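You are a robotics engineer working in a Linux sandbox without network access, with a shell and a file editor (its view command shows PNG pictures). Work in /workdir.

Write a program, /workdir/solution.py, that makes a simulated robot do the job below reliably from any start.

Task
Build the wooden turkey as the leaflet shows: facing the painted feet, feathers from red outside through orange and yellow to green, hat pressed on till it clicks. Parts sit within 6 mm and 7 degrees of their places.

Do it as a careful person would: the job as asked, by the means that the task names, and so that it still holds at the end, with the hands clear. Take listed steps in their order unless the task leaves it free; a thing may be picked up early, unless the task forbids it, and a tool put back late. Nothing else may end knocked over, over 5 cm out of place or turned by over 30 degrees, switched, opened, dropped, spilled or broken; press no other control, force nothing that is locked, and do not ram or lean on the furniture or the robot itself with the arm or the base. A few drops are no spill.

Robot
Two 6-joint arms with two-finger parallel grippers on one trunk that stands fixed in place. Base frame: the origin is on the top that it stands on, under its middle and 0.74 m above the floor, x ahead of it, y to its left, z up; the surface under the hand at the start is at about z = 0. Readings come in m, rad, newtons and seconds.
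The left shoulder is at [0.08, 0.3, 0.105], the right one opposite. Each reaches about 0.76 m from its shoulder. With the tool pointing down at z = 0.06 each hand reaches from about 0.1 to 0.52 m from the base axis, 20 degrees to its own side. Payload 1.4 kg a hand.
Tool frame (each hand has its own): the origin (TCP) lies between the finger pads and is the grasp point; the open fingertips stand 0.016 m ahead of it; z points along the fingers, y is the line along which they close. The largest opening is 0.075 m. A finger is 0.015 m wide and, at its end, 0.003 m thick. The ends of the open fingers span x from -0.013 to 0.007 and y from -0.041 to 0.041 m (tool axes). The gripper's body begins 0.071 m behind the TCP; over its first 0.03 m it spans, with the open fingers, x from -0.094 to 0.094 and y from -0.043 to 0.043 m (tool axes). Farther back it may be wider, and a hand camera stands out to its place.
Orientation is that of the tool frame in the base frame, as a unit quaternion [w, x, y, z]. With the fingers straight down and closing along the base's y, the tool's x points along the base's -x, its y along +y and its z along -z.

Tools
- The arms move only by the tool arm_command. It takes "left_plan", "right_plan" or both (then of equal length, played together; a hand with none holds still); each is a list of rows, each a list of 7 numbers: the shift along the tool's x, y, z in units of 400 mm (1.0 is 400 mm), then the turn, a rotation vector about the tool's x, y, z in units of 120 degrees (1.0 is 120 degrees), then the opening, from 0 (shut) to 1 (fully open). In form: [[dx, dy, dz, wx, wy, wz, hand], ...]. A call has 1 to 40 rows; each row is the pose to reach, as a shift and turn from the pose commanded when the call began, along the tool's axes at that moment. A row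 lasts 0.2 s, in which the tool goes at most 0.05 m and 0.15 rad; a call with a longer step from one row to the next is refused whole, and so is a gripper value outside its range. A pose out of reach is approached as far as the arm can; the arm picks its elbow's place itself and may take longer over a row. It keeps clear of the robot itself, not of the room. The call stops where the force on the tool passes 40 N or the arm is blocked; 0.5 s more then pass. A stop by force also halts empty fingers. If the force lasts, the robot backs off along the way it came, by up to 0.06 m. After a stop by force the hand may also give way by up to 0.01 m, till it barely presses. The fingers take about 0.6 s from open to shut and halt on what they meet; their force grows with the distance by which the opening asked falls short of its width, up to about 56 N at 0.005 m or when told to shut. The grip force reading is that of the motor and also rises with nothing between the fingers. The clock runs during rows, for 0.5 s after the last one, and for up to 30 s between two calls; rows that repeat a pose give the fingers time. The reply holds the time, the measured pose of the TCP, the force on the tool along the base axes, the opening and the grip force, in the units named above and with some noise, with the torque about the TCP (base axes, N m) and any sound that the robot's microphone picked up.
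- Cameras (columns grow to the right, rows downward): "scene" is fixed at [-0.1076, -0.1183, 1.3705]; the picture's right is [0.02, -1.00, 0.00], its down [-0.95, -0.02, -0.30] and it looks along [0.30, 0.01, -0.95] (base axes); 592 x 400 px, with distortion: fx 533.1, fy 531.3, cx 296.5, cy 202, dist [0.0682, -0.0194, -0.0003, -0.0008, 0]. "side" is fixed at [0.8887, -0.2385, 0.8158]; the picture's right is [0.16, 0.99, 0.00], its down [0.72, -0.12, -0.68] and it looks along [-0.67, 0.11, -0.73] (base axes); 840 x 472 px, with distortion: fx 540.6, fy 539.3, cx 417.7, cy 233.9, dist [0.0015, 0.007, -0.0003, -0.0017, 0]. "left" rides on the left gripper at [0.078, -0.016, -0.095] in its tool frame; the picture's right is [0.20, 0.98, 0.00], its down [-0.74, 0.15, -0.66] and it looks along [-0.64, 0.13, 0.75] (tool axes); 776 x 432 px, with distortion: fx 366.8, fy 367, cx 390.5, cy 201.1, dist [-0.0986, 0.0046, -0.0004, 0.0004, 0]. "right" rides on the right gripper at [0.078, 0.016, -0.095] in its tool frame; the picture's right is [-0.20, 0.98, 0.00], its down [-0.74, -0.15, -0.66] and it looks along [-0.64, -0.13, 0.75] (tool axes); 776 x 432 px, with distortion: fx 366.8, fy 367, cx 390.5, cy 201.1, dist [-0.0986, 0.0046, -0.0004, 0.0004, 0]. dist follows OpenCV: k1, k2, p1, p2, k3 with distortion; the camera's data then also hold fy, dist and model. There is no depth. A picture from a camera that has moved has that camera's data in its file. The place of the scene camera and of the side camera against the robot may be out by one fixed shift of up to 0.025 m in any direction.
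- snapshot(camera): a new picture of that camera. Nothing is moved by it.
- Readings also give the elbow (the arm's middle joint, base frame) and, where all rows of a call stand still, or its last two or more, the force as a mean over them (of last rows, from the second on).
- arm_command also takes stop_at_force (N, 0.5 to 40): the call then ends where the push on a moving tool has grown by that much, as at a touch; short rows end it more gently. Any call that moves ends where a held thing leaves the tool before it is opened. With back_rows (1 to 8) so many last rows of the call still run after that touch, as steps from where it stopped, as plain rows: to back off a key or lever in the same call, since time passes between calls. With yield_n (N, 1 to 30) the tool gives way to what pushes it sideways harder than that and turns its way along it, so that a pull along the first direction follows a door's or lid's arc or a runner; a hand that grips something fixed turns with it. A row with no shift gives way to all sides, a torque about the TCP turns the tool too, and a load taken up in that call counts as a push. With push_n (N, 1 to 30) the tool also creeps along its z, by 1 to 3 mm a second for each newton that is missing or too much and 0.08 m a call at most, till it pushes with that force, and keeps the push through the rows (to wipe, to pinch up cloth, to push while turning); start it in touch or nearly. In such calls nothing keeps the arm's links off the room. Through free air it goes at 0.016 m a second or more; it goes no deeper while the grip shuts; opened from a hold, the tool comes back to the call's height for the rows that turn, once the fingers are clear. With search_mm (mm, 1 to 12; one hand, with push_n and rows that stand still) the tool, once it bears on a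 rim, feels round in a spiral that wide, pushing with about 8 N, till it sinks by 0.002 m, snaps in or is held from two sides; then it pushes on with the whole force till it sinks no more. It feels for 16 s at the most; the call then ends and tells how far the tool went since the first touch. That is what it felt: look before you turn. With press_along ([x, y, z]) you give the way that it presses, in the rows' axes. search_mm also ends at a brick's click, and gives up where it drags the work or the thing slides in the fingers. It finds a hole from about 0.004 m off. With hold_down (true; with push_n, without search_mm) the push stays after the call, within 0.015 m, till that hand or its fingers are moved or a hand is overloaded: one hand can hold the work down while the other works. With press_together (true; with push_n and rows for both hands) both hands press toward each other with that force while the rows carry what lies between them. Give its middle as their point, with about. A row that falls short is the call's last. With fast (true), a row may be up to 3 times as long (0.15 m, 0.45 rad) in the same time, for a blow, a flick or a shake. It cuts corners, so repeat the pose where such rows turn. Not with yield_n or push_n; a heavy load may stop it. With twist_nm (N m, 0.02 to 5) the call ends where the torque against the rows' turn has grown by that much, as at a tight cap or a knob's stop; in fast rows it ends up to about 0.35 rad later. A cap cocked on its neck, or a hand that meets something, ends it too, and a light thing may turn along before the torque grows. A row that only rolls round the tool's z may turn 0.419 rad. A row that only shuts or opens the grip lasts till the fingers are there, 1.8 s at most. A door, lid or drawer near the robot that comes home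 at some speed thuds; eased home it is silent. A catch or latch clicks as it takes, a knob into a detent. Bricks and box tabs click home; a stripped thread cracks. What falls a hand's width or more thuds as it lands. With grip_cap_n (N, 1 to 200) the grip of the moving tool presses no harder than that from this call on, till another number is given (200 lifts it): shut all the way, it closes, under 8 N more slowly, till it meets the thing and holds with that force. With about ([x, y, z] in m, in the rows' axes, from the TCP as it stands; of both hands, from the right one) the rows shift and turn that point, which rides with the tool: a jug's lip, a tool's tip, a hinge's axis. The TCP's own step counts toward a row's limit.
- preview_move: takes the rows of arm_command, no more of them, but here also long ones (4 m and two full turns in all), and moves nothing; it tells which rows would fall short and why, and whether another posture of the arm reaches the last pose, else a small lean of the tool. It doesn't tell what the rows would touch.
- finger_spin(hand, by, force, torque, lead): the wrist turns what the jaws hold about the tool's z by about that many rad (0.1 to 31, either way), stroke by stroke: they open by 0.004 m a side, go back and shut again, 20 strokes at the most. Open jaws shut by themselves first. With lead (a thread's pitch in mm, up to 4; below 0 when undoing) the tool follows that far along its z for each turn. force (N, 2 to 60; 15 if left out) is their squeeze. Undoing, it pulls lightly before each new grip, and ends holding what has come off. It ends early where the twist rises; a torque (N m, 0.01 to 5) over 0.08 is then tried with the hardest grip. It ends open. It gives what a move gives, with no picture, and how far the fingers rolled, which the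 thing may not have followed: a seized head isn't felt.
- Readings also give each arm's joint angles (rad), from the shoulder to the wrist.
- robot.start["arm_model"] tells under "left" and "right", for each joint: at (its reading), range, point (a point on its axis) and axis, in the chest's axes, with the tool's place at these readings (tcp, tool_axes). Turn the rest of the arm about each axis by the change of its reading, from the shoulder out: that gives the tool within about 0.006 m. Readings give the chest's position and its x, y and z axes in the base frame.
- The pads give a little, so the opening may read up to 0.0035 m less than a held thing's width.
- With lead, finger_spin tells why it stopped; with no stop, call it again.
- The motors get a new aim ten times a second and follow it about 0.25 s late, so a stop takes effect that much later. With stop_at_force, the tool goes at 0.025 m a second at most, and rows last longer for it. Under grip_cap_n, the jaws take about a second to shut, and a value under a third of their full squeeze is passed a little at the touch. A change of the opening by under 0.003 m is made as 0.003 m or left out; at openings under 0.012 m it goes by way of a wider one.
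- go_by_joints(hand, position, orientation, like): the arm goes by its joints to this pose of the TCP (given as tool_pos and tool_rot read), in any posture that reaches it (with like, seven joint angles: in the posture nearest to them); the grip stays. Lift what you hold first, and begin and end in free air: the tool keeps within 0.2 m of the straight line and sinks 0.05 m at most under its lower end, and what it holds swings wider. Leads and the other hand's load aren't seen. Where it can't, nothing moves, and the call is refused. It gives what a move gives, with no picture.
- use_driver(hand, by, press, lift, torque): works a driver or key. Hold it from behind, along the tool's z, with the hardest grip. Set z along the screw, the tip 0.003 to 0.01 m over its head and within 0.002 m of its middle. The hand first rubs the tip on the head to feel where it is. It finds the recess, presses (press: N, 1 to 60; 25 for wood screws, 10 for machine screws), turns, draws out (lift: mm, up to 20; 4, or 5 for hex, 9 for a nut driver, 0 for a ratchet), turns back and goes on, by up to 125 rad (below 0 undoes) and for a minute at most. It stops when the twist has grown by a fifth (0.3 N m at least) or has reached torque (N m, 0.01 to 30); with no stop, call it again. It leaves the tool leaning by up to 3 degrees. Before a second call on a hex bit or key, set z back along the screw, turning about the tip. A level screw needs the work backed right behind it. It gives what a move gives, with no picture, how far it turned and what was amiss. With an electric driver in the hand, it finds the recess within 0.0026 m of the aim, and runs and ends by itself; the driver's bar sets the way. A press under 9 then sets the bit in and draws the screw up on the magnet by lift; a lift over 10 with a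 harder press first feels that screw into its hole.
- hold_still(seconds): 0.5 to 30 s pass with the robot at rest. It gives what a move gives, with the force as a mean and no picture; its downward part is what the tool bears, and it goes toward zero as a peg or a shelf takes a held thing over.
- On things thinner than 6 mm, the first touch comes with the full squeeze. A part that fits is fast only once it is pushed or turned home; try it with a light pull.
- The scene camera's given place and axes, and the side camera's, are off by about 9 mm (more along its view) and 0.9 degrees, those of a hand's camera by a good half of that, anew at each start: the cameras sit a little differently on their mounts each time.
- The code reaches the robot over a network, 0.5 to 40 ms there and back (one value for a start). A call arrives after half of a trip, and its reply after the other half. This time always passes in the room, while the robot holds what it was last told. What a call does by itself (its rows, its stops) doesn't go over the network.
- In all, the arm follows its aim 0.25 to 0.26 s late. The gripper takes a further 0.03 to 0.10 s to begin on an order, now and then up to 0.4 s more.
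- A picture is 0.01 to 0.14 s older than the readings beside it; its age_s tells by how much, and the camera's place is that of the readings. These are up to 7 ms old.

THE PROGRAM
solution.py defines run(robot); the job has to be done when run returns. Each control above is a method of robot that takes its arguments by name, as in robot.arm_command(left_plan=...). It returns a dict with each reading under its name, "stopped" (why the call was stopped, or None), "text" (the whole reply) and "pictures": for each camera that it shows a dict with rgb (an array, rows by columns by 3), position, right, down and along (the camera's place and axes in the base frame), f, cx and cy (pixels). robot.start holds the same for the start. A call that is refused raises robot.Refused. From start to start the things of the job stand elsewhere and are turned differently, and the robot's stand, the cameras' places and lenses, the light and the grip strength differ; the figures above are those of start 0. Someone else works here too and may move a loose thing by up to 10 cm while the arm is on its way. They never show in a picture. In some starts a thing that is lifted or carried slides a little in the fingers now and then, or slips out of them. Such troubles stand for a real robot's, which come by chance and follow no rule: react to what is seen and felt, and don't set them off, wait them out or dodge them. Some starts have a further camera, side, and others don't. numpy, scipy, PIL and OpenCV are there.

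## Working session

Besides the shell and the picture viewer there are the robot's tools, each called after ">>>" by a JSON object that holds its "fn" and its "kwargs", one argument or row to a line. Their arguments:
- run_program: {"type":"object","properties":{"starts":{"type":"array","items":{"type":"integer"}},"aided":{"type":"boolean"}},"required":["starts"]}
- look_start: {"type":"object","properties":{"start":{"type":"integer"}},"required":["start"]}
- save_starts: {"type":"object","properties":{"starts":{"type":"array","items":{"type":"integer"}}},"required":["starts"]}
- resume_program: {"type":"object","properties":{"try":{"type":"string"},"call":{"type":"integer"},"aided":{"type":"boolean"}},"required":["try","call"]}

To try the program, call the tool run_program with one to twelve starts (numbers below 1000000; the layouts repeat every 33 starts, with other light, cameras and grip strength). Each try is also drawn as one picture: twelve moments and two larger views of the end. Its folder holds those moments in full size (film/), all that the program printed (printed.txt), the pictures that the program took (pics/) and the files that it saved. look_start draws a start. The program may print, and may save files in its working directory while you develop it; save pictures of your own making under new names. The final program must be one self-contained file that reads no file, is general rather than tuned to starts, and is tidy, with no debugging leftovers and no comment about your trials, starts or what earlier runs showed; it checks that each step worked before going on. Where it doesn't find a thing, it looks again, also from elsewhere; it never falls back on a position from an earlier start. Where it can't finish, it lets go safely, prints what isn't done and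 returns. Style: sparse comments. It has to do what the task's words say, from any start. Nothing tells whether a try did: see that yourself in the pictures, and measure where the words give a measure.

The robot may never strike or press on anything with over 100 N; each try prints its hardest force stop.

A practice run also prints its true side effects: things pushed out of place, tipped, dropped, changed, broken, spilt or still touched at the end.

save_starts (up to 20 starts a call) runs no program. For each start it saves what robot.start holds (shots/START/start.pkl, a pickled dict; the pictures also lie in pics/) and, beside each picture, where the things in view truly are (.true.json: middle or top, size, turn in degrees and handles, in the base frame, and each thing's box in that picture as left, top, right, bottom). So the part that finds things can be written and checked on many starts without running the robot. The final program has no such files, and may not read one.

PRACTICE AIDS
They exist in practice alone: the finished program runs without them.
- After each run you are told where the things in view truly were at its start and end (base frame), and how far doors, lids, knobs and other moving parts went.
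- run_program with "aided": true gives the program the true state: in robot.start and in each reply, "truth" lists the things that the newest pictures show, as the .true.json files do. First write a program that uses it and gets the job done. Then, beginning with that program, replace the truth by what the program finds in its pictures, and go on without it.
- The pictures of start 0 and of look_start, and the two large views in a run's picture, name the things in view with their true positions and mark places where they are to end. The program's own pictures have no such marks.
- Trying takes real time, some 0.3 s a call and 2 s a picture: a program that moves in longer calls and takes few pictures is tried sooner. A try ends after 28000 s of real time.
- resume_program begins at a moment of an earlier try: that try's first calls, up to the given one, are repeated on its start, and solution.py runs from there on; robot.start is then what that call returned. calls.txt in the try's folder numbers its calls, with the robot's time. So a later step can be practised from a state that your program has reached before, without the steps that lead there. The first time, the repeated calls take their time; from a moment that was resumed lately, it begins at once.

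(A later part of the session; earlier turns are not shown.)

```bash
cd /workdir; cat src/g_space.py src/h_plan.py
```

```text
from f_find import *

# ---------------------------------------------------------------- free space and paths

SLAB = lump(box((-2000, 2000), (-2000, 2000), (-500, 0)))
SLACKS = (0, 0, 0.001, 0.001, 0.003, 0.003, 0.005, 0.006, 0.008, 0.01, 0.01)
FAR = 0.03
PARKED = np.array([0, -0.75, 1.85, 1.2, 0, 0])
RESTS = np.array([PARKED, [0, -0.35, 1.0, 0.4, 0, 0], [0.7, -0.75, 1.85, 1.2, 0, 0], [1.5, 0.1, 0.9, 0.4, 0, 0]])


def clearance(movers, obstacles, cap=FAR):
    """Least distance, up to cap, for each of n moments. Both lists hold (shape, pose, slack); movers have n poses."""
    out = np.full(len(movers[0][1]), cap)
    to_local = inv(np.array([np.broadcast_to(T, movers[0][1].shape) for _, T, _ in obstacles])
                   if any(T.ndim == 3 for _, T, _ in obstacles) else np.array([T[None] for _, T, _ in obstacles]))
    middles, halves, slacks = (np.array(c)[:, None] for c in zip(*[(s.middle, s.half, k) for s, _, k in obstacles]))
    for shape, T, slack in movers:
        centre = T[:, :3, :3] @ shape.middle + T[:, :3, 3]
        local = (to_local[..., :3, :3] @ centre[..., None])[..., 0] + to_local[..., :3, 3]
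        apart = np.linalg.norm(np.maximum(np.abs(local - middles) - halves, 0), axis=-1) - shape.radius - slack - slacks
        for m in np.flatnonzero((apart < out).any(1)):
            n = np.flatnonzero((apart[m] < out) & (out > -0.004))
            if len(n):
                M = (to_local[m, n] if to_local.shape[1] > 1 else to_local[m]) @ T[n]
                points = shape.probes @ np.swapaxes(M[:, :3, :3], 1, 2) + M[:, None, :3, 3]
                both = slack + slacks[m, 0]
                out[n] = np.minimum(out[n], obstacles[m][0].distance(points, cap + both).min(1) - both)
    return out


def slackened(shapes, extra=0.0):
    return [(s, T, k + extra) for (s, T), k in zip(shapes, SLACKS)]


class Space:
    """Where one arm is free to be. The other arm counts where it stands, unless alone is set."""

    def __init__(self, world, hand, alone=False, ignore=()):
        self.world, self.arm = world, world.arms[hand]
        self.other = other = world.arms[other_hand(hand)]
        self.things = [t for t in world.known() if t is not self.arm.held and t not in ignore and not (alone and t is other.held)]
        sides = np.concatenate([apply(t.pose(), t.shape.corners)[:, 1] for t in world.known() if t.parent is None] + [[0.345, -0.8]])
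        self.edges = sides.min() - 0.1, sides.max() + 0.08
        self.fixed = [(SLAB, np.eye(4), 0), (POLE, np.eye(4), 0.012), (FOOT_SHAPE, other.foot.local, 0.005),
                      (SLAB, frame(self.edges[0] * Y, Y, Z), 0), (SLAB, frame(self.edges[1] * Y, -Y, Z), 0),
                      (SLAB, frame(-0.25 * X, X, Z), 0)]
        if not alone:
            self.fixed += slackened(other.shapes(), 0.002)

    def obstacles(self, without=()):
        return self.fixed + [(t.shape, t.pose(), 0.012 if t.name == "leaflet" else 0) for t in self.things if t not in without]

    def of_arm(self, Q, width, cap=FAR, extra=()):
        """Clearance of the arm at true joint angles Q from the room, and from itself as the robot reckons it."""
        out = clearance(slackened(arm_shapes(self.arm.hand, self.arm.frames(Q), width)), self.obstacles() + list(extra), cap)
        frames = link_frames(self.arm.hand, Q - self.arm.errors[:6])
        shapes = slackened(arm_shapes(self.arm.hand, frames, width))
        own = [(LINK_SHAPES[1], frames[:, 1], -0.004), (FOOT_SHAPE, pose(FOOT[self.arm.hand]), 0.011)]
        out = np.minimum(out, clearance(shapes[:8] + shapes[10:], own, cap) + 0.003)
        out = np.minimum(out, clearance(shapes[7:8], [(LINK_SHAPES[2], frames[:, 2], -0.015)], cap) + 0.003)
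        ahead = (frames[:, 4, :2, 3] - FOOT[self.arm.hand][:2]) * np.column_stack([np.cos(Q[:, 0]), np.sin(Q[:, 0])])
        return np.where(ahead.sum(1) > 0.05, out, -1)

    def of_load(self, Q, shape, local, cap=FAR):
        frames = self.arm.frames(Q)
        own = [(LINK_SHAPES[i], frames[:, i], 0) for i in (1, 2)] + [(FOOT_SHAPE, self.arm.foot.local, 0)]
        load = [(shape, frames[:, 6] @ local, 0)]
        return np.minimum(clearance(load, self.obstacles(), cap), clearance(load, own, cap))

    def at(self, Q, cap=FAR):
        out, held = self.of_arm(Q, self.arm.width, cap), self.arm.held
        return out if held is None else np.minimum(out, self.of_load(Q, held.shape, held.local, cap))

    def from_other(self, Q, cap):
        """Clearance from the other arm's links."""
        return clearance(slackened(self.arm.shapes(Q)), slackened(self.other.shapes())[6:], cap)

    def rests(self):
        """The postures in which the other arm can wait."""
        rests = RESTS * [Q_SIGN[self.arm.hand][0], 1, 1, 1, 1, 1]
        return rests[(Space(self.world, self.other.hand, alone=True).at(rests) > 0.02) | (rests[:, 0] == 0)]

    def from_rests(self, Q, cap):
        """Clearance from the other arm in each of its waiting postures."""
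        shapes = slackened(self.arm.shapes(Q))
        return np.array([clearance(shapes, slackened(self.other.shapes(rest)), cap) for rest in self.rests])

    def path(self, goal, margin, growth, barred):
        """Corners of a free path in joint space from where the arm is that stays away from the barred angles, or None."""
        start, rng = self.arm.angles(), self.world.rng
        ends = np.array([start, goal])
        offsets = self.arm.errors[:6]
        low, high = Q_LOW + np.maximum(offsets, 0) + 0.06, Q_HIGH + np.minimum(offsets, 0) - 0.06
        low[2] = CRANK + 0.5
        rules = [(self.at, margin, growth), (self.from_other, 3 * margin, 1.25 * growth)]
        rules += [(lambda Q, cap, q=q: np.minimum(sweep(Q - q), cap), 0.12, 0.3) for q in barred]
        rules = [(measure, wanted, slope, measure(ends, wanted) - 0.0015) for measure, wanted, slope in rules]

        def reach(a, b):
            """The share of the way from a to b that is free; near the ends, less clearance will do."""
            Q = between(a, b)
            for part in np.array_split(np.arange(len(Q)), len(Q) // 25 + 1):
                gone = sweep(Q[part, None] - ends)
                blocked = np.any([measure(Q[part], wanted + 0.001) < np.minimum((at_ends + slope * gone).min(1), wanted)
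                                  for measure, wanted, slope, at_ends in rules], 0)
                if blocked.any():
                    return max(part[blocked.argmax()] - 2, 0) / len(Q)
            return 1.0

        def shorten(corners):
            out = corners[:1]
            while len(corners) > 1:
                k = next(k for k in range(len(corners) - 1, 0, -1) if k == 1 or reach(corners[0], corners[k]) == 1)
                corners = corners[k:]
                out.append(corners[0])
            return out

        if reach(start, goal) == 1:
            return [start, goal]
        trees = [[[start]], [[goal]]]
        for attempt in range(400):
            grown, met = trees[attempt % 2], trees[1 - attempt % 2]
            aim = self.escape(grown[0][0], attempt // 2, low, high)
            if aim is None:
                mix = rng.uniform(0, 1, 6)
                aim = np.clip(mix * start + (1 - mix) * goal + rng.normal(size=6) * (0.3 + attempt / 250) - 0.3 * np.eye(6)[1], low, high)
            branch = grown[0] if attempt < 10 else min(grown, key=lambda b: sweep(b[-1] - aim))
            share = reach(branch[-1], aim)
            if share * sweep(aim - branch[-1]) < 0.02:
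                continue
            branch = branch + [branch[-1] + share * (aim - branch[-1])]
            grown.append(branch)
            for other in sorted(met, key=lambda b: sweep(b[-1] - branch[-1]))[:2]:
                if reach(branch[-1], other[-1]) == 1:
                    corners = branch + other[::-1]
                    return shorten(corners if attempt % 2 == 0 else corners[::-1])
        return None

    def escape(self, q, attempt, low, high):
        """Likely first moves out of a tight place."""
        if attempt in (0, 3):
            return np.clip(q - np.eye(6)[1] * (0.5 + 0.1 * attempt), low, high)
        if attempt in (1, 2, 4):
            T = self.arm.frames(q)[6]
            out, room = self.arm.solve(shifted(T, 0.08 * {1: Z, 2: -T[:3, 2], 4: unit(FOOT[self.arm.hand] * Y - T[:3, 3] * Y) + Z / 2}[attempt]))
            return np.clip(out, low, high) if room > -0.3 else None
        return None


def sweep(change):
    """About how far parts of the arm move for a change of the joint angles."""
    return np.linalg.norm(change * [0.5, 0.5, 0.45, 0.3, 0.25, 0.16], axis=-1)


def between(a, b, spacing=0.014):
    return np.linspace(a, b, int(sweep(b - a) / spacing) + 2)
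from g_space import *

# ---------------------------------------------------------------- choosing grasps

STANDOFF = 0.055
HOVER = 0.014
HANDOVER_COST = 1.6
HANDOVER_GAPE = 0.02
HAT_FORCES = range(6, 37, 3)
SQUARE = [(np.eye(4), 0)]
ASKEW = SQUARE + [(pose(-0.003 * Z, rot(axis * rad(a * way))), a / 10) for axis, a in ((X, 7), (X, 14), (Z, 18)) for way in (1, -1)]


def squeeze_cost(room, clear):
    """Cost of little room to the joints' ends and little clearance; infinite where there is too little."""
    cost = (np.maximum(0.3 - room, 0) / 0.2) ** 2 + (np.maximum(0.008 - clear, 0) / 0.005) ** 2
    return np.where((room > 0.03) & (clear > 0.0012), cost, np.inf)


class Hold:
    """One way for a hand to hold a part at a site: the tool stands at site @ turn @ grasp, and comes and goes by back."""

    def __init__(self, hand, grasp, turn, cost, opening=OPENING, back=None):
        self.hand, self.grasp, self.turn, self.cost, self.opening, self.back = hand, grasp, turn, cost, opening, back

    def tool(self, site):
        return site @ self.turn @ self.grasp.pose

    def key(self):
        return self.hand, self.grasp


class Site:
    """A pose where a part stands or is to stand, and the straight way out of it."""

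    def __init__(self, thing, T, socket=None, seating=False):
        self.thing, self.pose, self.seating = thing, T, seating
        self.axis = Z if socket is None else socket[:3, 2]
        self.rise = 0.012 if socket is None else max(thing.kind.tenon, thing.kind.depth) + HOVER
        self.force = 24 if seating and thing.name == "hat" else 0


def site_of(thing):
    return Site(thing, thing.pose(), thing.parent and thing.parent.pose() @ thing.socket)


def holds(world, site, hand, grasps, grace=0.0, skews=SQUARE):
    """The ways in which the hand can reach a site with these grasps, take or leave the part and go, cheapest first."""
    thing, arm = site.thing, world.arms[hand]
    space = Space(world, hand, alone=True, ignore=[thing])
    options = [Hold(hand, g, t @ g.pose @ skew_ @ inv(g.pose), g.cost + cost) for g in grasps for t in thing.kind.turns for skew_, cost in skews]
    tools = np.array([h.tool(site.pose) for h in options])
    stages = [arm.solve(shifted(tools, site.axis * site.rise * s)) for s in (0, 0.5, 1)]
    room = np.min([r for _, r in stages], 0) + 20 * grace
    if site.force:
        pressed = stages[0][0] + joint_loads(arm.frames(stages[0][0]), site.pose[:3, 3], -site.force * site.axis) / STIFFNESS
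        room = np.minimum(room, np.minimum(pressed - Q_LOW, Q_HIGH - pressed).min(1) + 0.1)
    slant = (1 + tools[:, :3, 2] @ site.axis) * (0.9 if site.seating else 0.3)
    out = []
    for width in {g.width for g in grasps}:
        k = np.flatnonzero((room > 0.03) & [h.grasp.width == width for h in options])
        clear = np.full(len(k), 0.012)
        for Q, _ in stages:
            if len(k):
                clear = np.minimum(clear, space.of_arm(Q[k], width, 0.012) + grace)
                k, clear = k[clear > 0.0012], clear[clear > 0.0012]
        best = np.full(len(k), np.inf)
        for gape in (0.03, 0.016, 0.008) + ((0.004,) if site.seating else ()):
            opening = min(width + gape, OPENING)
            for way, length in ((0, STANDOFF), (1, STANDOFF), (0, 0.6 * STANDOFF), (6, STANDOFF), (1, 0.6 * STANDOFF)):
                j = np.flatnonzero(best > squeeze_cost(room[k], clear) + 1.0)
                if not len(j):
                    continue
                T = tools[k[j]]
                back = unit(-T[:, :3, 2] + way * 1.5 * site.axis) * length
                solved = [arm.solve(shifted(T, back * s)) for s in (0, 0.3, 0.6, 1)]
                free = space.of_arm(np.concatenate([q for q, _ in solved]), opening, 0.012, [(thing.shape, site.pose, -0.002)])
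                free = free.reshape(4, -1).min(0) + grace
                costs = squeeze_cost(np.minimum(room[k[j]], solved[-1][1] + 0.06 + 20 * grace), np.minimum(clear[j], free))
                costs += 0.1 * min(way, 2) + 10 * (STANDOFF - length) + 8 * (0.03 - gape)
                for i, cost, b in zip(j, costs, back):
                    if cost < best[i]:
                        best[i], options[k[i]].opening, options[k[i]].back = cost, opening, b
        k, best = k[np.isfinite(best)], best[np.isfinite(best)]
        if len(k):
            leaving = arm.solve(shifted(tools[k], np.array([options[i].back for i in k])))[0]
            crowd = space.from_rests(np.concatenate([stages[0][0][k], stages[2][0][k], leaving]), 0.06).reshape(-1, 3, len(k)).min(1).max(0)
            for i, cost in zip(k[crowd > 0.01], (best + ((0.06 - crowd) / 0.018) ** 2)[crowd > 0.01]):
                options[i].cost += cost + slant[i] + world.ill_fame(hand, tools[i])
                out.append(options[i])
    return sorted(out, key=lambda h: h.cost)


class Meeting:
    """A pose of the part at which one hand passes it to the other."""

    def __init__(self, site, giver, taker):
        self.site, self.giver, self.taker = site, giver, taker


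def coming(hand, T, width):
    """The open gripper's shapes on its way to the poses T."""
    backed = np.concatenate([T @ pose(-Z * d) for d in (0, 0.02, 0.04)])
    return slackened(hand_shapes(hand, backed, min(width + HANDOVER_GAPE, OPENING)))


def apart(hold, others):
    """Clearance between a gripper and others of one width on the same part, whichever of the two comes or goes."""
    hand, width = others[0].hand, others[0].grasp.width
    T = inv(np.array([h.tool(np.eye(4)) for h in others])) @ hold.tool(np.eye(4))
    shut = {h: slackened(hand_shapes(h, np.eye(4), w)) for h, w in ((hand, width), (hold.hand, hold.grasp.width))}
    out = clearance(slackened(hand_shapes(hand, inv(T), width)), shut[hold.hand], 0.012)
    for mover, poses, held_width in ((hand, inv(T), width), (hold.hand, T, hold.grasp.width)):
        k = np.flatnonzero(out > 0.003)
        if len(k):
            moving = clearance(coming(mover, poses[k], held_width), shut[other_hand(mover)], 0.012)
            out[k] = np.minimum(out[k], moving.reshape(3, -1).min(0))
    return out


def meeting(world, thing, giver, taker):
    """A pose of the part that both hands reach well, or None."""
    count, rng = 3000, world.rng
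    sites = np.tile(np.eye(4), (count, 1, 1))
    sites[:, :3, :3] = Rotation.random(count, rng).as_matrix()
    sites[:, :3, 3] = rng.uniform([0.2, -0.14, 0.2], [0.46, 0.14, 0.42], (count, 3))
    k, room, angles = np.arange(count), np.full(count, 0.45), {}
    for hold in (giver, taker):
        for back in (0, STANDOFF):
            q, r = world.arms[hold.hand].solve(hold.tool(sites[k]) @ pose(-Z * back))
            angles[hold.hand, back] = np.zeros((count, 6))
            angles[hold.hand, back][k], room[k] = q, np.minimum(room[k], r)
            k = k[room[k] > 0.1]
    k = k[np.argsort(-room[k] + 0.3 * sites[k, 2, 3])[:14]]
    if not len(k):
        return None
    clear = np.full(len(k), 0.025)
    for hold, other in ((giver, taker), (taker, giver)):
        space = Space(world, hold.hand, alone=True, ignore=[thing])
        standing = slackened(space.other.shapes(angles[other.hand, 0][k]))
        for back in (0, STANDOFF):
            Q = angles[hold.hand, back][k]
            clear = np.minimum(clear, space.of_arm(Q, hold.grasp.width + HANDOVER_GAPE, 0.025))
            clear = np.minimum(clear, clearance(slackened(space.arm.shapes(Q))[8:], standing, 0.025))
        clear = np.minimum(clear, clearance([(thing.shape, sites[k], 0)], space.obstacles() + standing[8:], 0.025))
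    best = np.argmax(np.minimum(clear, 0.02) * 20 + room[k] - 9 * (clear < 0.01))
    return Meeting(sites[k[best]], giver, taker) if clear[best] >= 0.01 else None


def partners(thing, hold, grasps):
    """Holds of the other hand to or from which the part can be passed, turned against this one, each at that cost."""
    hold, turns = Hold(hold.hand, hold.grasp, np.eye(4), 0), thing.kind.turns[::max(1, len(thing.kind.turns) // 4)]
    options = [Hold(other_hand(hold.hand), g, t, g.cost + HANDOVER_COST) for g in grasps for t in turns
               if (t @ g.pose)[:3, 2] @ hold.grasp.pose[:3, 2] < 0.5]
    for width in {h.grasp.width for h in options}:
        group = [h for h in options if h.grasp.width == width]
        for partner, clear in zip(group, apart(hold, group)):
            partner.cost += float(squeeze_cost(1, clear - 0.002))
    return [h for h in options if np.isfinite(h.cost)]


class Route:
    """How a part gets from a first hold, through any meetings of the hands, to the hold that sets it in."""

    def __init__(self, cost, thing, first, meetings, last):
        self.cost, self.thing, self.first, self.meetings, self.last = cost, thing, first, meetings, last


def route(world, starts, ends):
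    """The cheapest route found from any of the starts (pairs of part and hold) to any of the ends, or None."""
    firsts = {}
    for thing, hold in sorted(starts, key=lambda s: s[1].cost):
        firsts.setdefault(hold.key(), (thing, hold))
    if not firsts:
        return None
    sample, heap, settled, order = starts[0][0], [], set(), itertools.count()
    grasps = {hand: list(dict.fromkeys(sample.kind.grasps + [g for h, g in firsts if h == hand])) for hand in HANDS}
    ranked, seconds = [hold for _, hold in firsts.values()], {}
    for hold in ranked[:4] + ranked[4::len(ranked) // 8 + 1]:
        for partner in partners(sample, hold, grasps[other_hand(hold.hand)]):
            seconds.setdefault(partner.key(), hold.cost + partner.cost - partner.grasp.cost)
    hands = {hand for hand, _ in firsts}

    def push(cost, hold, taker, meetings, last):
        """Queue a hold with the cost from it to the end, by that and a guess at the cost of getting to it."""
        first, entry = firsts.get(hold.key()), (cost, hold, taker, meetings, last)
        if first:
            heapq.heappush(heap, (cost + first[1].cost - hold.grasp.cost, next(order), first, entry))
        guess = seconds.get(hold.key(), ranked[0].cost + HANDOVER_COST * (2.6 if hold.hand in hands else 3.3))
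        heapq.heappush(heap, (cost + guess, next(order), None, entry))

    for end in ends:
        push(end.cost, end, None, [], end)
    effort = 0
    while heap and effort < 300:
        total, _, first, (cost, hold, taker, meetings, last) = heapq.heappop(heap)
        if hold.key() in settled and not first:
            continue
        effort += 1
        if taker:
            taker = Hold(taker.hand, taker.grasp, inv(hold.turn), 0, min(taker.grasp.width + HANDOVER_GAPE, OPENING))
            meetings = [meeting(world, sample, Hold(hold.hand, hold.grasp, np.eye(4), 0), taker)] + meetings
        if None in meetings:
            continue
        if first:
            return Route(total, *first, meetings, last)
        settled.add(hold.key())
        for giver in partners(sample, hold, grasps[other_hand(hold.hand)]):
            push(cost + giver.cost, giver, hold, meetings, last)
    return None


class Step:
    """One step of the leaflet: a kind of part goes into a socket of another."""

    def __init__(self, world, name, owner, mouth):
        self.world, self.name, self.kind, self.owner = world, name, KINDS[name], owner
        self.socket, self.failures = self.kind.home(mouth), 0

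    def pose(self):
        return self.owner.pose() @ self.socket

    def part(self):
        """The part that sits in this place, if any."""
        for thing in self.world.named(self.name):
            if thing.known() and thing.parent is self.owner:
                distance, angle = min((gap(thing.local @ t, self.socket) for t in self.kind.turns), key=lambda g: g[1])
                if distance < 0.0045 and angle < rad(10):
                    return thing
        return None

    def ends(self, thing, hand, grasps, grace=0.0):
        return holds(self.world, Site(thing, self.pose(), self.pose(), True), hand, grasps, grace)

    def route_from_rest(self, parts):
        """The best route for one of these parts from where it is; fingers may come askew to a loose one if need be."""
        ends = [h for hand in HANDS for h in self.ends(parts[0], hand, self.kind.grasps)]
        best = None
        for grace, skews in ((0, SQUARE), (0, ASKEW), (0.002, ASKEW)):
            if best is None or best.first.cost > 2.5 and not grace:
                starts = [(t, h) for t in parts for hand in HANDS
                          for h in holds(self.world, site_of(t), hand, self.kind.grasps, grace, SQUARE if t.parent else skews)]
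                best = route(self.world, starts, ends) or best
        return best

    def route_from_hand(self, arm):
        thing = arm.held
        actual = Grasp(inv(thing.local), arm.grasp.width, arm.grasp.cost)
        start = [(thing, Hold(arm.hand, actual, np.eye(4), actual.cost))]
        direct = self.ends(thing, arm.hand, [actual]) or self.ends(thing, arm.hand, [actual], 0.002)
        return route(self.world, start, direct + [h for hand in HANDS for h in self.ends(thing, hand, self.kind.grasps)])


def build_steps(world):
    stand, tail, body, head = (world.named(n)[0] for n in ("stand", "tail", "body", "head"))
    steps = [("tail", stand, TAIL_SLOT), ("body", stand, BODY_SLOT)] + [("wing", body, s) for s in WING_SOCKETS]
    steps += [("head", body, NECK_SOCKET), ("hat", head, HAT_SEAT)]
    steps += [(FEATHERS[3 - abs(k)], tail, FAN_SOCKETS[k]) for k in (-3, 3, -2, 2, -1, 1, 0)]
    return [Step(world, *s) for s in steps]
```

```bash
cd /workdir; cat src/i_pilot.py
```

```text
from h_plan import *

# ---------------------------------------------------------------- moving and looking

FRICTION = np.array([6.5, 3, 3, 12, 12, 10]) / 1000
FRICTION_PER_TORQUE = np.array([0, 2.1, 2.8, 4, 6, 0]) / 1000


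class Mishap(Exception):
    """A step did not work and has to be planned anew."""


class NoWay(Mishap):
    """No free path was found; nothing has been touched."""


class Barred(Mishap):
    """The robot would not go through a pose."""

    def __init__(self, hand, T):
        super().__init__(f"the {hand} arm cannot follow the way planned")
        self.angles = inverse(hand, T)[0]


class Pilot:
    """Moves the arms and keeps the world up to date."""

    def __init__(self, robot):
        self.robot, self.world = robot, World(robot.start)
        self.arms, self.reply = self.world.arms, robot.start
        self.aim, self.seen, self.clicked = dict.fromkeys(HANDS), {}, False
        self.grip = {hand: min(1.0, arm.width / OPENING) for hand, arm in self.arms.items()}
        self.lead = {hand: np.array([-FRICTION, FRICTION]) for hand in HANDS}

    def look(self, camera, only=None):
        view = self.world.view_of(camera, self.robot.snapshot(camera=camera)["pictures"][camera])
        self.seen = self.world.observe(view, only)
        return view

    def sees(self, thing, cameras):
        """True where one of the cameras sees the thing, False where it is missed, None where they cannot tell."""
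        results = []
        for camera in cameras:
            self.look(camera)
            results.append(self.seen[thing])
        return any(results) or (False if False in results else None)

    def took(self, reply):
        self.reply = reply
        self.clicked |= bool(re.search(r"heard:.*(snap|click)", reply["text"]))
        self.world.take_readings(reply)

    def know_aim(self, hand):
        """Rows count from the commanded pose, which stops and presses change: set it anew."""
        if self.aim[hand] is None:
            self.aim[hand] = T = forward(hand, self.arms[hand].q)
            self.took(self.robot.go_by_joints(hand=hand, position=T[:3, 3].tolist(),
                                              orientation=np.roll(Rotation.from_matrix(T[:3, :3]).as_quat(), 1).tolist()))

    def send(self, hand, poses):
        """Command these poses, one a row. Raises Mishap where the robot cannot follow them or is stopped."""
        while len(poses):
            count = next((i for i, T in enumerate(poses[:40]) if gap(self.aim[hand], T)[1] > 2.8), 40)
            steps = np.array([unstep(inv(self.aim[hand]) @ T) for T in poses[:count]]) / ([0.4] * 3 + [rad(120)] * 3)
            rows = {hand + "_plan": [row + [self.grip[hand]] for row in steps.tolist()]}
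            short = re.search(r"fall short: row (\d+)", self.robot.preview_move(**rows)["text"])
            if short:
                raise Barred(hand, poses[min(int(short[1]), count) - 1])
            self.took(self.robot.arm_command(**rows))
            self.aim[hand], poses = poses[:count][-1], poses[count:]
            if self.reply["stopped"] or "out of reach" in self.reply["text"]:
                self.aim[hand] = None
                raise Mishap(f"the {hand} arm was stopped: {self.reply['stopped'] or 'out of reach'}")
            for arm in self.arms.values():
                if arm.emptied():
                    raise Mishap(f"the {arm.held.name} has slipped out of the fingers")

    def commands(self, hand, Q):
        """Joint commands for a run of true angles, ahead of them by each joint's friction and the load's pull."""
        arm = self.arms[hand]
        load = arm.held.kind.mass if arm.held else 0
        way, anchor, run, out = np.zeros(6), arm.angles(), np.zeros(6), []
        for q, following, frames in zip(Q, np.vstack([Q[1:], Q[-1:]]), link_frames(hand, Q)):
            change = np.where(np.abs(following - anchor) > 0.0015, following - anchor, 0)
            run = np.where(change * way < 0, change, run + change)
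            way, anchor = np.sign(run), anchor + change
            lead = np.where(way == 0, self.lead[hand].mean(0), self.lead[hand][(way > 0).astype(int), range(6)])
            torque = gravity_torques(frames, load)
            lead += way * FRICTION_PER_TORQUE * np.abs(torque)
            reading = q - arm.bend(torque) - arm.slack_after(way, torque)
            out.append(reading + lead - (torque - gravity_torques(frames)) / STIFFNESS)
        return np.clip(out, Q_LOW + 0.003, Q_HIGH - 0.003), reading, run

    def paced(self, hand, commands, pace):
        """Poses along a run of joint commands, at most pace apart."""
        poses = forward(hand, np.concatenate([np.linspace(a, b, 6)[1:] for a, b in zip(
            [inverse(hand, self.aim[hand])[0], *commands], commands)]))
        out, last = [], self.aim[hand]
        for T, following in zip(poses, poses[1:]):
            distance, angle = gap(last, following)
            if distance > pace or angle > min(0.14, 4.5 * pace):
                out.append(last := T)
        return out + [poses[-1]]

    def follow(self, hand, legs, pace, touching=False):
        """Go along runs of true joint angles, pausing between them. In free air, learn the friction from how far they trail."""
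        self.know_aim(hand)
        arm, begin = self.arms[hand], self.aim[hand]
        commands, expected, run = self.commands(hand, np.concatenate(legs))
        poses = []
        for leg in np.split(commands, np.cumsum([len(leg) for leg in legs])[:-1]):
            poses += self.paced(hand, leg, pace)
            poses.append(poses[-1])
            self.aim[hand] = poses[-1]
        self.aim[hand] = begin
        self.send(hand, poses)
        clean = (run != 0) & (commands[-1] > Q_LOW + 0.004) & (commands[-1] < Q_HIGH - 0.004)
        if touching:
            return
        if gap(arm.pose(), arm.frames(legs[-1][-1])[6])[0] > 0.026:
            self.retrace(hand, [begin] + poses)
            raise Mishap(f"the {hand} arm is held up")
        for j in np.flatnonzero(clean) if pace < 0.008 else ():
            self.lead[hand][int(run[j] > 0), j] += 0.3 * np.clip(expected[j] - arm.q[j], -0.012, 0.012)

    def retrace(self, hand, poses):
        """Go back along these commanded poses till the hand is well short of where it met something."""
        reached = forward(hand, self.arms[hand].q)
        distances = np.array([gap(T, reached)[0] for T in poses])
        before = np.flatnonzero(distances[:distances.argmin()] > 0.05)
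        self.send(hand, poses[before[-1] if len(before) else 0:][::-1])
        for thing in self.world.known():
            thing.misses += np.linalg.norm(thing.middle() - reached[:3, 3]) < 0.25 and not isinstance(thing.parent, Arm)

    def travel(self, hand, goal):
        """Go to true joint angles through free space."""
        barred = []
        for margin, growth in ((0.022, 0.12), (0.022, 0.06), (0.016, 0.06), (0.016, 0.03), (0.012, 0.015), (0.009, 0.005)):
            corners = Space(self.world, hand).path(goal, margin, growth, barred)
            try:
                if corners:
                    return self.follow(hand, [between(a, b, 0.008) for a, b in zip(corners, corners[1:])], 1.7 * margin)
            except Barred as refusal:
                barred.append(refusal.angles + self.arms[hand].errors[:6])
        raise NoWay(f"no free way for the {hand} arm")

    def angles_for(self, hand, T, allowance=0.04):
        q, room = self.arms[hand].solve(T)
        if np.min(room) < -allowance:
            raise Mishap(f"a pose is out of the {hand} arm's reach")
        return q

    def slide(self, hand, *goals, pace=0.01, touching=False, roughly=False):
        """Go through true poses in straight lines; roughly: as nearly as the joints allow."""
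        poses = [self.arms[hand].pose()]
        for goal in goals:
            start = poses[-1]
            distance, angle = gap(start, goal)
            poses += [blend(start, goal, s) for s in np.linspace(0, 1, int(max(distance, 0.2 * angle) / 0.002) + 2)[1:]]
        self.follow(hand, [self.angles_for(hand, np.array(poses), 0.12 if roughly else 0.04)], pace, touching)

    def press(self, hand, line, force):
        """Push down the z axis of line, with each joint commanded ahead by just its share, so that nothing is levered aside."""
        arm = self.arms[hand]
        torques = joint_loads(arm.frames(), line[:3, 3], -force * line[:3, 2])
        goal = np.clip(arm.q + torques / STIFFNESS + self.lead[hand].mean(0), Q_LOW + 0.003, Q_HIGH - 0.003)
        self.know_aim(hand)
        poses = self.paced(hand, np.linspace(inverse(hand, self.aim[hand])[0], goal, 6)[1:], 0.006)
        self.send(hand, poses + poses[-1:] * 2)

    def relax(self, hand):
        """Stop pressing on whatever the hand touches."""
        self.aim[hand] = None
        self.know_aim(hand)

    def set_fingers(self, hand, width):
        self.know_aim(hand)
        grip = float(np.clip(width / OPENING, 0, 1))
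        if abs(grip - self.grip[hand]) > 0.01:
            self.grip[hand] = grip
            self.send(hand, [self.aim[hand]] * 3)

    def park(self, hand, posture=PARKED):
        if sweep(self.arms[hand].angles() - posture) > 0.05:
            self.travel(hand, posture)

    def make_way(self, hand, *poses):
        """Put the other arm out of the way of this one, as it stands and as it will stand at these poses."""
        space = Space(self.world, hand)
        apart = space.from_rests(np.array([space.arm.angles()] + [space.arm.solve(T)[0] for T in poses]), 0.07).min(1)
        self.park(space.other.hand, space.rests[np.argmax(apart - 0.01 * sweep(space.rests - space.other.angles()))])

    def viewpoint(self, hand, target, near, far, merit=None):
        """True joint angles from which the hand's camera sees a point, best by merit(sight lines), or None."""
        world, arm, rng, count = self.world, self.arms[hand], self.world.rng, 4000
        sight = unit(rng.normal(size=(count, 3)))
        sight[:, 2] = -np.abs(sight[:, 2])
        distance = rng.uniform(near, far, count)
        ray = unit(np.column_stack([rng.uniform(-0.35, 0.35, count), rng.uniform(-0.3, -0.12, count), np.ones(count)]))
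        axes = []
        for z, y in ((sight, rng.normal(size=(count, 3))), (ray, Y)):
            x = unit(np.cross(y, z))
            axes.append(np.stack([x, np.cross(z, x), z], -1))
        C = np.tile(np.eye(4), (count, 1, 1))
        C[:, :3, :3], C[:, :3, 3] = axes[0] @ np.swapaxes(axes[1], 1, 2), target - sight * distance[:, None]
        Q, room = arm.solve(C @ inv(world.cameras[hand].local))
        cost = distance / near + 0.7 * sweep(Q - arm.angles()) - (merit(sight) if merit else -sight[:, 2])
        order = [k for k in np.argsort(cost) if room[k] > 0.1][:120]
        if not order:
            return None
        space = Space(world, hand)
        free = (space.at(Q[order]) > 0.022) & (space.from_other(Q[order], 0.07) > 0.06)
        solids = [(s, T) for s, T in world.scene(hand, C=np.eye(4)) if not any(s is own and np.allclose(T, U) for own, U in arm.shapes())]
        for k in np.array(order)[free]:
            to_camera = inv(C[k])
            P = apply(to_camera, target + np.vstack([np.eye(3), -np.eye(3)]) * 0.008)
            if (cast(P / P[:, 2:], [(s, to_camera @ T) for s, T in solids])[0] > P[:, 2] - 0.03).all():
                return Q[k]
        return None
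```

```bash
cd /workdir; dev/stub; cat dev/L dev/S dev/M | head -30; W=170 dev/L 035_start21 | grep -v "fingers [lr]" | awk '/call 19[0-9]|call 2[0-2][0-9]/{f=1} f' | head -70
```

```text
#!/bin/bash
cd /workdir/runs; d=${1:-$(ls | tail -1)}; echo $d; cut -c1-${W:-200} $d*/log.txt
#!/bin/bash
# summary of a batch
cd /workdir/runs; p=${1:-$(ls | tail -1 | cut -c1-3)}
for d in $p*; do echo "## $d $(grep '^time' $d/log.txt) ho $(grep -c '> hand_over' $d/log.txt) helper $(grep -c '> helper' $d/log.txt) short $(grep shortfall $d/log.txt | awk '{printf "%.0f ",$4}')"
grep -E "MISHAP|Traceback|Error|NOT DONE|REFUSED|DROPPING|RENAMED|SHIFT|FOUND|heard: t|missing \['" $d/log.txt | cut -c1-${W:-150} | head -${N:-12}; done
#!/usr/bin/env python3
"""M run cols scale call call ... -> /tmp/m.jpg (overlays; suffix r = raw picture)"""
import sys,glob; sys.path.insert(0,'/workdir/dev')
from mont import *
run,cols,scale,*calls=sys.argv[1:]
d=glob.glob(f'/workdir/runs/{run}*')[0]
fs=[glob.glob(f'{d}/v{int(c):04d}_*.jpg')[0] for c in calls]
cv2.imwrite('/tmp/m.jpg',mont(fs,int(cols),float(scale),calls),[1,88])
 > seat call 210 wing right at [ 4.6 -0.1 22.1] z[10.  0. -3.] w6 open36 cost0.7
  look 215 right wing+(77/71,109,s1,x1)(77/72,109,s1,x1)(80/75,109,s5,x1) [9 seen]
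    tip call 215 [-0.2 -0.8 13.2] rot [ 0.1  0.2 -0.3] sd [0.5 0.3 0.2] F [-1.6, -2.9, -2.6]
    tip call 217 [0.7 0.3 2.1] rot [ 0.2 -0.1  0. ] sd [0.7 0.6 0.6] F [0.8, 2.3, 1.9]
  look 218 right wing+(82/76,109,s1,x0) [10 seen]
    tip call 218 [0.7 0.6 2.1] rot [ 0.2 -0.   0.2] sd [0.5 0.2 0.1] F [0.8, 2.3, 1.9]
    tip call 220 [-0.2  0.4 -4. ] rot [0.2 0.1 0.1] sd [0.5 0.4 0.4] F [1.2, 1.6, 1.2]
    tip call 222 [-0.2  0.1 -8.2] rot [0.2 0.2 0. ] sd [0.6 0.5 0.5] F [1.6, 2.0, 0.4]
  SHIFT 226 wing in hand [ 5.5 -0.4 -0.3] 10deg
  look 226 right wing+(59/54,44,s1,x0)(59/54,44,s1,x0)(73/58,42,s3,x6) [9 seen]
!!! MISHAP call 226 the wing or its place has shifted
 > recover call 226 []
  look 229 right wing+(57/55,114,s1,x7)(58/55,114,s1,x7)(68/62,109,s5,x3) [10 seen]
=== step 3 wing call 229 t=249.0 real 326
 > seat call 229 wing right at [ 3.3  0.6 22.6] z[10.  0. -2.] w6 open36 cost1.5
  look 232 right wing+(71/67,109,s1,x0)(71/67,109,s1,x0)(68/66,110,s5,x2) [9 seen]
    tip call 232 [-0.2 -0.1 13.9] rot [-0.2  0.   0.1] sd [0.9 0.2 0.2] F [-1.0, -2.1, -1.6]
    tip call 234 [0.3 0.1 2.2] rot [-0.   0.4 -0.1] sd [1.  0.6 0.6] F [0.8, 2.4, 1.7]
  look 235 right wing+(66/57,108,s1,x0)(67/58,108,s1,x0)(65/59,96,s5,x3) [10 seen]
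    tip call 235 [-0.4  0.   1.6] rot [ 0.1  0.8 -0.2] sd [0.8 0.2 0.2] F [0.8, 2.4, 1.7]
    tip call 237 [ 0.4 -0.7 -0.5] rot [-0.2 -0.8 -0.1] sd [0.8 0.6 0.5] F [1.4, 1.6, 1.6]
    tip call 241 [-0.8 -2.1 -1.1] rot [-0.4 -0.5 -0.2] sd [0.8 0.6 0.6] F [-0.5, 0.6, -0.6]
    tip call 243 [-0.3 -2.7 -1.2] rot [-0.7 -1.3 -0.7] sd [0.9 0.7 0.6] F [1.4, 3.1, 2.7]
    tip call 247 [ 0.9 -3.  -1.2] rot [-0.6 -1.5 -0.3] sd [0.9 0.8 0.7] F [-0.3, 2.1, -0.6]
    tip call 251 [ 1.  -4.9 -1.6] rot [-0.8 -1.4 -0.5] sd [0.9 0.8 0.7] F [-0.9, 1.0, -0.6]
    tip call 255 [-0.1 -1.6  2.3] rot [-0.3 -0.1 -0. ] sd [1.8 3.1 2.3] F [1.8, 2.4, 1.1]
  look 256 right wing+(66/57,108,s1,x0)(66/57,108,s1,x0)(64/60,95,s5,x3) [10 seen]
    tip call 256 [-0.   0.3  2.8] rot [-0.5  0.2  0. ] sd [0.7 0.2 0.2] F [1.8, 2.4, 1.1]
    tip call 258 [ 0.4 -0.3 -0.2] rot [-0.2 -0.8 -0.2] sd [0.8 0.5 0.5] F [1.0, 1.9, 2.3]
    tip call 262 [ 0.2 -1.3 -0.4] rot [-0.5 -0.7 -0.2] sd [0.8 0.6 0.6] F [-1.3, 0.9, 0.1]
    tip call 266 [-3.7 -1.8 -3.2] rot [-0.  -0.1 -0.4] sd [0.8 0.7 0.7] F [0.0, 1.1, -0.9]
    tip call 268 [-2.2  0.3 -2.6] rot [-0.3 -1.1 -0.3] sd [0.9 0.8 0.7] F [-0.3, 1.7, 3.4]
    tip call 272 [-3.  -0.8 -7.3] rot [-0.  -0.1 -0.3] sd [0.9 0.8 0.8] F [-1.0, -1.2, -2.5]
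  look 276 right wing+(61/48,80,s1,x0)(62/47,78,s1,x0)(63/51,81,s4,x1) [10 seen]
    tip call 276 [-1.9  0.1 -8.5] rot [-1.  -1.4 -1.3] sd [0.6 0.2 0.2] F [-0.4, -0.1, 1.4]
  look 280 right wing+(62/51,78,s1,x0)(62/51,78,s1,x0)(67/56,77,s4,x1) [10 seen]
    tip call 280 [-1.3 -0.5 -8.6] rot [-1.  -2.5 -1. ] sd [0.6 0.2 0.2] F [0.0, 0.7, 3.4]
  look 284 right wing+(65/55,76,s1,x1)(65/55,76,s1,x1)(66/57,78,s4,x0) [10 seen]
    tip call 284 [ 0.3 -0.1 -8.7] rot [-1.7 -3.2 -1. ] sd [0.6 0.2 0.2] F [0.2, 0.2, 3.1]
!!! MISHAP call 284 the wing does not go home
 > recover call 284 []
  look 287 right wing+(69/59,109,s1,x3)(69/59,109,s1,x3)(74/65,107,s5,x0) [10 seen]
=== step 3 wing call 287 t=357.1 real 509
 > seat call 287 wing right at [ 3.   0.7 22.6] z[10.  0. -2.] w6 open36 cost2.2
  look 290 right wing+(68/58,109,s1,x3)(69/58,109,s1,x3)(71/62,108,s5,x0) [10 seen]
    tip call 290 [-0.7  0.2 12.7] rot [ 0.1  0.5 -0.1] sd [0.5 0.3 0.2] F [-1.9, -1.0, -1.7]
    tip call 292 [-0.   0.   1.8] rot [0.  0.1 0.1] sd [0.6 0.7 0.6] F [2.7, 2.5, 1.9]
  look 293 right body+(54/54,74,s1,x5)(55/55,74,s1,x5)(99/99,69,s25,x2) wing+(66/56,106,s1,x1)(65/56,109,s1,x2)(62/55,107,s5,x0) [10 seen]
    tip call 293 [-2.3 -2.6  1.2] rot [ 0.9 -0.3  1.1] sd [0.7 0.3 0.2] F [2.7, 2.5, 1.9]
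    tip call 295 [-0.9 -1.3  1.4] rot [ 0.   0.  -0.1] sd [0.8 0.6 0.5] F [1.4, 1.9, 0.2]
  look 296 right wing+(65/56,109,s1,x2)(65/56,109,s1,x2)(64/58,106,s5,x1) [10 seen]
    tip call 296 [-0.4  0.5  2.4] rot [0.1 0.  0.4] sd [0.6 0.2 0.1] F [1.4, 1.9, 0.2]
    tip call 298 [ 0.1 -1.1 -0.6] rot [-0.2 -0.8 -0.5] sd [0.7 0.6 0.5] F [0.8, 2.0, 1.8]
    tip call 302 [ 0.3 -2.1 -0.7] rot [-0.4 -0.7 -0.3] sd [0.7 0.6 0.6] F [-0.8, 0.9, -1.2]
    tip call 306 [-2.5 -1.  -5. ] rot [0.2 0.1 0.1] sd [0.7 0.7 0.6] F [-1.1, -0.1, -0.7]
    tip call 308 [-1.8 -0.2 -5.7] rot [-0.2 -0.3 -0.2] sd [0.7 0.8 0.7] F [2.1, 1.2, 4.3]
  look 312 right wing+(66/55,77,s1,x1)(66/55,77,s1,x1)(69/57,74,s5,x1) [10 seen]
    tip call 312 [-0.9 -0.5 -9.4] rot [-0.4 -1.8 -1.2] sd [0.4 0.2 0.1] F [-0.9, 0.2, 1.7]
  look 316 right body+(59/59,113,s1,x18)(52/51,112,s1,x9)(97/96,113,s9,x2) wing+(65/57,77,s1,x1)(66/58,76,s1,x1)(68/57,72,s5,x0) [10 seen]
    tip call 316 [-0.2 -0.3 -9.3] rot [-1.1 -2.1 -1.6] sd [0.4 0.2 0.2] F [-1.2, 0.3, 3.3]
  look 320 right wing+(69/61,74,s1,x1)(70/61,74,s1,x1)(76/65,69,s5,x0) [10 seen]
    tip call 320 [ 0.6 -0.3 -9.3] rot [-1.4 -2.9 -1.4] sd [0.4 0.2 0.2] F [0.0, 1.7, 3.8]
!!! MISHAP call 320 the wing does not go home
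 > recover call 320 []
  look 323 right wing+(67/61,109,s1,x6)(67/61,109,s1,x6)(70/62,108,s5,x0) [11 seen]
=== step 3 wing call 323 t=408.3 real 597
 > seat call 323 wing right at [ 3.   0.7 22.5] z[10.  0. -1.] w6 open36 cost3.0
  look 326 right wing+(69/63,109,s1,x6)(69/63,109,s1,x6)(71/68,106,s5,x0) [11 seen]
    tip call 326 [-0.4  0.7 12.9] rot [ 0.2  0.5 -0.1] sd [0.4 0.3 0.2] F [-1.0, -0.6, -1.4]
    tip call 328 [-0.5 -0.4  2.3] rot [ 0.1 -0.   0. ] sd [0.5 0.6 0.6] F [1.7, 2.2, 0.6]
```

```bash
cd /workdir; sed -n 95,294p src/d_vision.py
```

```text
def cast(rays, scene):
    """For rays from the camera (z = 1): depth and paint of the first solid hit. scene lists (shape, pose in the camera)."""
    depth, paint = np.full(len(rays), np.inf), np.full(len(rays), -1)
    dirs = unit(rays)
    for shape, T in scene:
        for solid in shape.solids:
            c = T[:3, :3] @ solid.middle + T[:3, 3]
            near = np.flatnonzero(c @ c - np.maximum(dirs @ c, 0) ** 2 < solid.radius ** 2)
            if not len(near):
                continue
            normals = solid.normals @ T[:3, :3].T
            slope = rays[near] @ normals.T
            t = (normals @ T[:3, 3] - solid.offsets) / np.where(np.abs(slope) < 1e-9, 1e-9, slope)
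            enter = np.where(slope < 0, t, -np.inf).max(1)
            hit = (enter < np.where(slope >= 0, t, np.inf).min(1)) & (enter > 0) & (enter < depth[near])
            depth[near[hit]], paint[near[hit]] = enter[hit], solid.paint
    return depth, paint


class Outline:
    """The edge samples of one shape that a view should show."""

    def __init__(self, view, shape, T, others):
        self.view, self.made, self.paint = view, T, shape.solids[0].paint
        eye = inv(T)[:3, 3]
        sight = unit(eye - shape.points)
        front1, front2 = (shape.n1 * sight).sum(1), (shape.n2 * sight).sum(1)
        rim = (front1 > 0) != (front2 > 0)
        P = apply(T, shape.points)
        px = view.pixel(P)
        along = view.pixel(P + shape.tangent @ T[:3, :3].T) - px
        keep = rim | ((front1 > 0) & (shape.kind == SHARP)) | ((front1 > 0.2) & (shape.kind == MARK))
        keep &= (P[:, 2] > 0.02) & view.inside(px)
        length = np.linalg.norm(along, axis=1)
        keep &= shape.rank * np.clip(length[keep].sum() / 250, 2.0, 5.0) < length
        i = np.flatnonzero(keep)
        if not len(i):
            self.index, self.weight = i, np.zeros(0)
            return
        P, px, rim, kind = P[i], px[i], rim[i], shape.kind[i]
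        self.coarse = math.hypot(1, MODEL_ERROR * view.f[0] / np.median(P[:, 2]))
        normal = unit(along[i][:, ::-1] * [1, -1])
        w1, w2 = (((view.pixel(P + w[i] @ T[:3, :3].T) - px) * normal).sum(1) for w in (shape.w1, shape.w2))
        normal *= np.where(np.where(front1[i] > front2[i], w1, w2) > 0, -1, 1)[:, None]
        wide = np.minimum(np.abs(w1), np.abs(w2))
        keep = rim | (wide > np.where(kind == MARK, 2.0, 3.5))
        slack = 0.0015 + 4 * P[:, 2] / view.f[0]
        depth, behind = cast(np.concatenate([view.ray(px + 2.5 * normal), P / P[:, 2:]]), others + [(shape, T)])
        (outer, own), inner = depth.reshape(2, -1), cast(view.ray(px - 2.5 * normal), others)[0]
        keep &= (own > P[:, 2] - 0.0006) & (outer > P[:, 2] - 2 * slack) & (inner > P[:, 2] - 3 * slack)
        same = behind[:len(i)] == shape.paint[i]
        keep &= ~(same & (kind != MARK) & (np.abs(outer - P[:, 2]) < slack) & (rim | (wide < 5)))
        i = i[keep]
        self.index, self.points, self.tangent = i, shape.points[i], unit(shape.tangent[i])
        self.normal, self.marks = normal[keep], kind[keep] == MARK
        self.vague = (kind != MARK)[keep] & (same | ~rim)[keep]
        self.layer = np.where(self.vague, LIGHT, shape.paint[i])
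        self.sign = np.where(self.marks, shape.tone[i], 1)
        self.weight = np.where(self.vague, 0.3, 1.0)

    def __len__(self):
        return len(self.index)

    def pixels(self, T):
        return self.view.pixel(apply(T, self.points))

    def contrast(self, pixels, reach, blur=0, rows=slice(None)):
        """How much each sample's two sides differ as they should, for pixels of shape (samples, ..., 2)."""
        out = np.zeros(pixels.shape[:-1], np.float32)
        layers, lift = self.layer[rows], (-1,) + (1,) * (pixels.ndim - 2)
        offset = (self.normal[rows] * reach).reshape(lift + (2,))
        for layer in np.unique(layers):
            k = layers == layer
            image = self.view.layer(layer, blur)
            out[k] = self.view.read(image, pixels[k] - offset[k]) - self.view.read(image, pixels[k] + offset[k])
        out = np.where(self.vague[rows].reshape(lift), np.abs(out), out * self.sign[rows].reshape(lift))
        return np.clip(out, -0.5, 1) * self.view.inside(pixels, 1)

    def measure(self, T, blur):
        """Find each sample's edge along its normal. Keeps the rays of what was found, and a weight for each."""
        view, blur = self.view, blur * self.coarse
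        reach = int(2 * blur + 3)
        steps = np.arange(-reach, reach + 0.1, 0.5)
        px = self.pixels(T)
        line = px[:, None] + steps[:, None] * self.normal[:, None]
        side = (self.normal[:, ::-1] * [1, -1])[:, None]
        rgb = sum(view.read(view.rgb, line + s * side) for s in (-2, -1, 0, 1, 2)) / 5
        rgb = cv2.blur(rgb, (2, 1), anchor=(0, 0))
        slope = rgb[:, 2:-1] - rgb[:, :-3]
        mean = cv2.blur(rgb, (13, 1))[:, 1:-2]
        shade = (slope * unit(mean)).sum(-1)
        strength = np.sqrt(np.maximum(3 * (slope ** 2).sum(-1) - 2.5 * shade ** 2, 0))
        steps, line = steps[1:-2] + 0.25, line[:, 1:-2] + 0.25 * self.normal[:, None]
        peak = np.zeros(strength.shape, bool)
        peak[:, 1:-1] = (strength[:, 1:-1] >= strength[:, :-2]) & (strength[:, 1:-1] > strength[:, 2:])
        crisp = np.minimum(strength / (0.1 * mean.mean(-1) + 3), 1.5)
        contrast = self.contrast(line, 1.8)
        quality = peak * crisp * np.clip(0.25 + 1.5 * contrast, 0, 1)
        best = np.clip((quality * np.exp(-0.5 * (steps / blur) ** 2)).argmax(1), 1, len(steps) - 2)
        k = np.arange(len(best))
        a, b, c = (strength[k, best + d] for d in (-1, 0, 1))
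        shift = steps[best] + 0.5 * np.clip((a - c) / (2 * (a - 2 * b + c) - 1e-6), -0.5, 0.5)
        self.found = view.ray(px + shift[:, None] * self.normal)
        self.quality = np.clip((quality[k, best] - 0.1) * 2, 0, 1) * view.inside(px)
        self.painted = contrast[k, best] > 0.05

    def residuals(self, T):
        """Distances in pixels from the found edges, and their derivatives by a step of T in the shape's own axes."""
        P, R = apply(T, self.points), T[:3, :3]
        plane = np.cross(P, self.tangent @ R.T)
        plane /= np.linalg.norm(plane[:, :2], axis=1, keepdims=True) + 1e-12
        plane *= np.sign((plane[:, :2] * self.normal).sum(1))[:, None] * self.view.f[0]
        pull = plane @ R / P[:, 2:]
        return (plane * self.found).sum(1), np.hstack([pull, np.cross(self.points, pull)])

    def normal_equations(self, T, blur):
        """Information and pull for a step of T; a swelling of the whole outline is allowed for."""
        r, J = self.residuals(T)
        w = self.quality * self.weight / (1 + (r / (0.6 * blur * self.coarse)) ** 2) ** 2
        w *= 1 / 0.5 ** 2 / (1 + w.sum() / 50)
        J = np.column_stack([J, ~self.vague])
        H, b = J.T @ (J * w[:, None]), J.T @ (w * r)
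        share = H[:6, 6] / (H[6, 6] + 1 / 0.25 ** 2)
        return H[:6, :6] - np.outer(share, H[6, :6]), b[:6] - share * b[6]

    def motion(self, T):
        """Derivatives of the samples' pixels by a step of T, shape (samples, 2, 6)."""
        base = self.pixels(T)
        return np.stack([(self.pixels(T @ step(d)) - base) / 1e-5 for d in np.eye(6) * 1e-5], -1)

    def support(self, T):
        """The shares of the samples that lie on an edge, and on one with the right paint."""
        self.measure(T, 1.2)
        self.hits = (np.abs(self.residuals(T)[0]) < 1.2 * self.coarse) & (self.quality > 0.2)
        return [float(hits @ self.weight / self.weight.sum()) for hits in (self.hits, self.hits & self.painted)]


def search(outline, T, modes, rng):
    """The normal vector z for which the outline at T @ step(modes @ z) fits the picture best, and how far it may stray in pixels."""
    rows = np.flatnonzero(rng.random(len(outline)) < 220 / len(outline))
    base, flow = outline.pixels(T)[rows], outline.motion(T)[rows] @ modes
    across = (flow * outline.normal[rows][:, :, None]).sum(1)
    _, sizes, axes = np.linalg.svd(across / math.sqrt(len(rows)), full_matrices=False)
    count = int((sizes > 0.6).sum())
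    if count == 0:
        return np.zeros(6), sizes[0]
    sizes, axes = sizes[:count], axes[:count]
    flow = (flow @ axes.T).astype(np.float32)
    weight = outline.weight[rows] / outline.weight[rows].sum()
    crowd = rng.normal(size=(600 if sizes[0] > 3 else 200, count)) * 1.3
    crowd[0] = 0
    for reach in (12, 8, 5, 3.5, 2.5, 1.8, 1.8):
        if reach > max(2.0, sizes[0]):
            continue
        pixels = base[:, None] + np.swapaxes(flow @ crowd.T.astype(np.float32), 1, 2)
        score = weight @ outline.contrast(pixels, reach, round(reach / 2) if reach > 2 else 0, rows) - 0.005 * (crowd ** 2).sum(1)
        best, size = crowd[np.argsort(-score)[:24]], len(crowd) * 2 // 3 if len(crowd) > 450 else len(crowd) - 24
        jitter = np.minimum(0.6 * reach / sizes, 0.7) * rng.uniform(0.2, 1.2, (size, 1))
        crowd = np.concatenate([best, best[rng.integers(0, 24, size) ** 2 // 24] + rng.normal(size=(size, count)) * jitter])
    return crowd[0] @ axes, sizes[0]


class Fit:
    """Where a shape shows in a view, near the pose T (in the camera) with covariance S."""

    def __init__(self, view, shape, T, S, others, rng):
        self.support = self.painted = self.size = self.stray = 0.0
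        modes, guess = root(S), T
        outline = Outline(view, shape, T, others)
        if outline.weight.sum() < 10:
            return
        z, self.stray = search(outline, T, modes, rng)
        for blur in (2.0, 1.3, 1.0):
            T = guess @ step(modes @ z)
            if np.abs(outline.pixels(T) - outline.pixels(outline.made)).max() > 2.5:
                outline = Outline(view, shape, T, others)
                if outline.weight.sum() < 10:
                    return
            outline.measure(T, blur)
            for _ in range(3):
                self.information, pull = outline.normal_equations(guess @ step(modes @ z), blur)
                z = z + np.linalg.solve(np.eye(6) + modes.T @ self.information @ modes, modes.T @ pull - z)
        self.pose = guess @ step(modes @ z)
        self.pull = outline.normal_equations(self.pose, 1.0)[1]
        self.outline, self.surprise = outline, float(z @ z)
        self.size, (self.support, self.painted) = outline.weight.sum(), outline.support(self.pose)

    def absent(self):
        """Are the edges missing, and not just faint against a like colour?"""
        if self.size <= 35 or self.support > 0.45:
            return False
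        outline = self.outline
        inner = outline.view.read(outline.view.layer(outline.paint), outline.pixels(self.pose) - 2.5 * outline.normal)
        return self.support < 0.15 or outline.weight @ ((inner < 0.15) & ~(outline.hits | outline.vague | outline.marks)) > 0.1 * self.size

    def good(self, least=0.58):
        stray = min(self.stray, 20)
        return (self.support > max(least, 0.55 + 0.01 * stray) and self.painted > 0.25 + 0.015 * stray
                and self.support * self.size > 10 + 2.5 * stray)
```

```bash
cd /workdir; dev/M 035_start21 2 0.6 215 218 226 229 276 287; ls runs/035_start21/pics | head -3; ls runs/035_start21/pics | wc -l
```

```text
000_left.json
000_left.png
000_right.json
522
```

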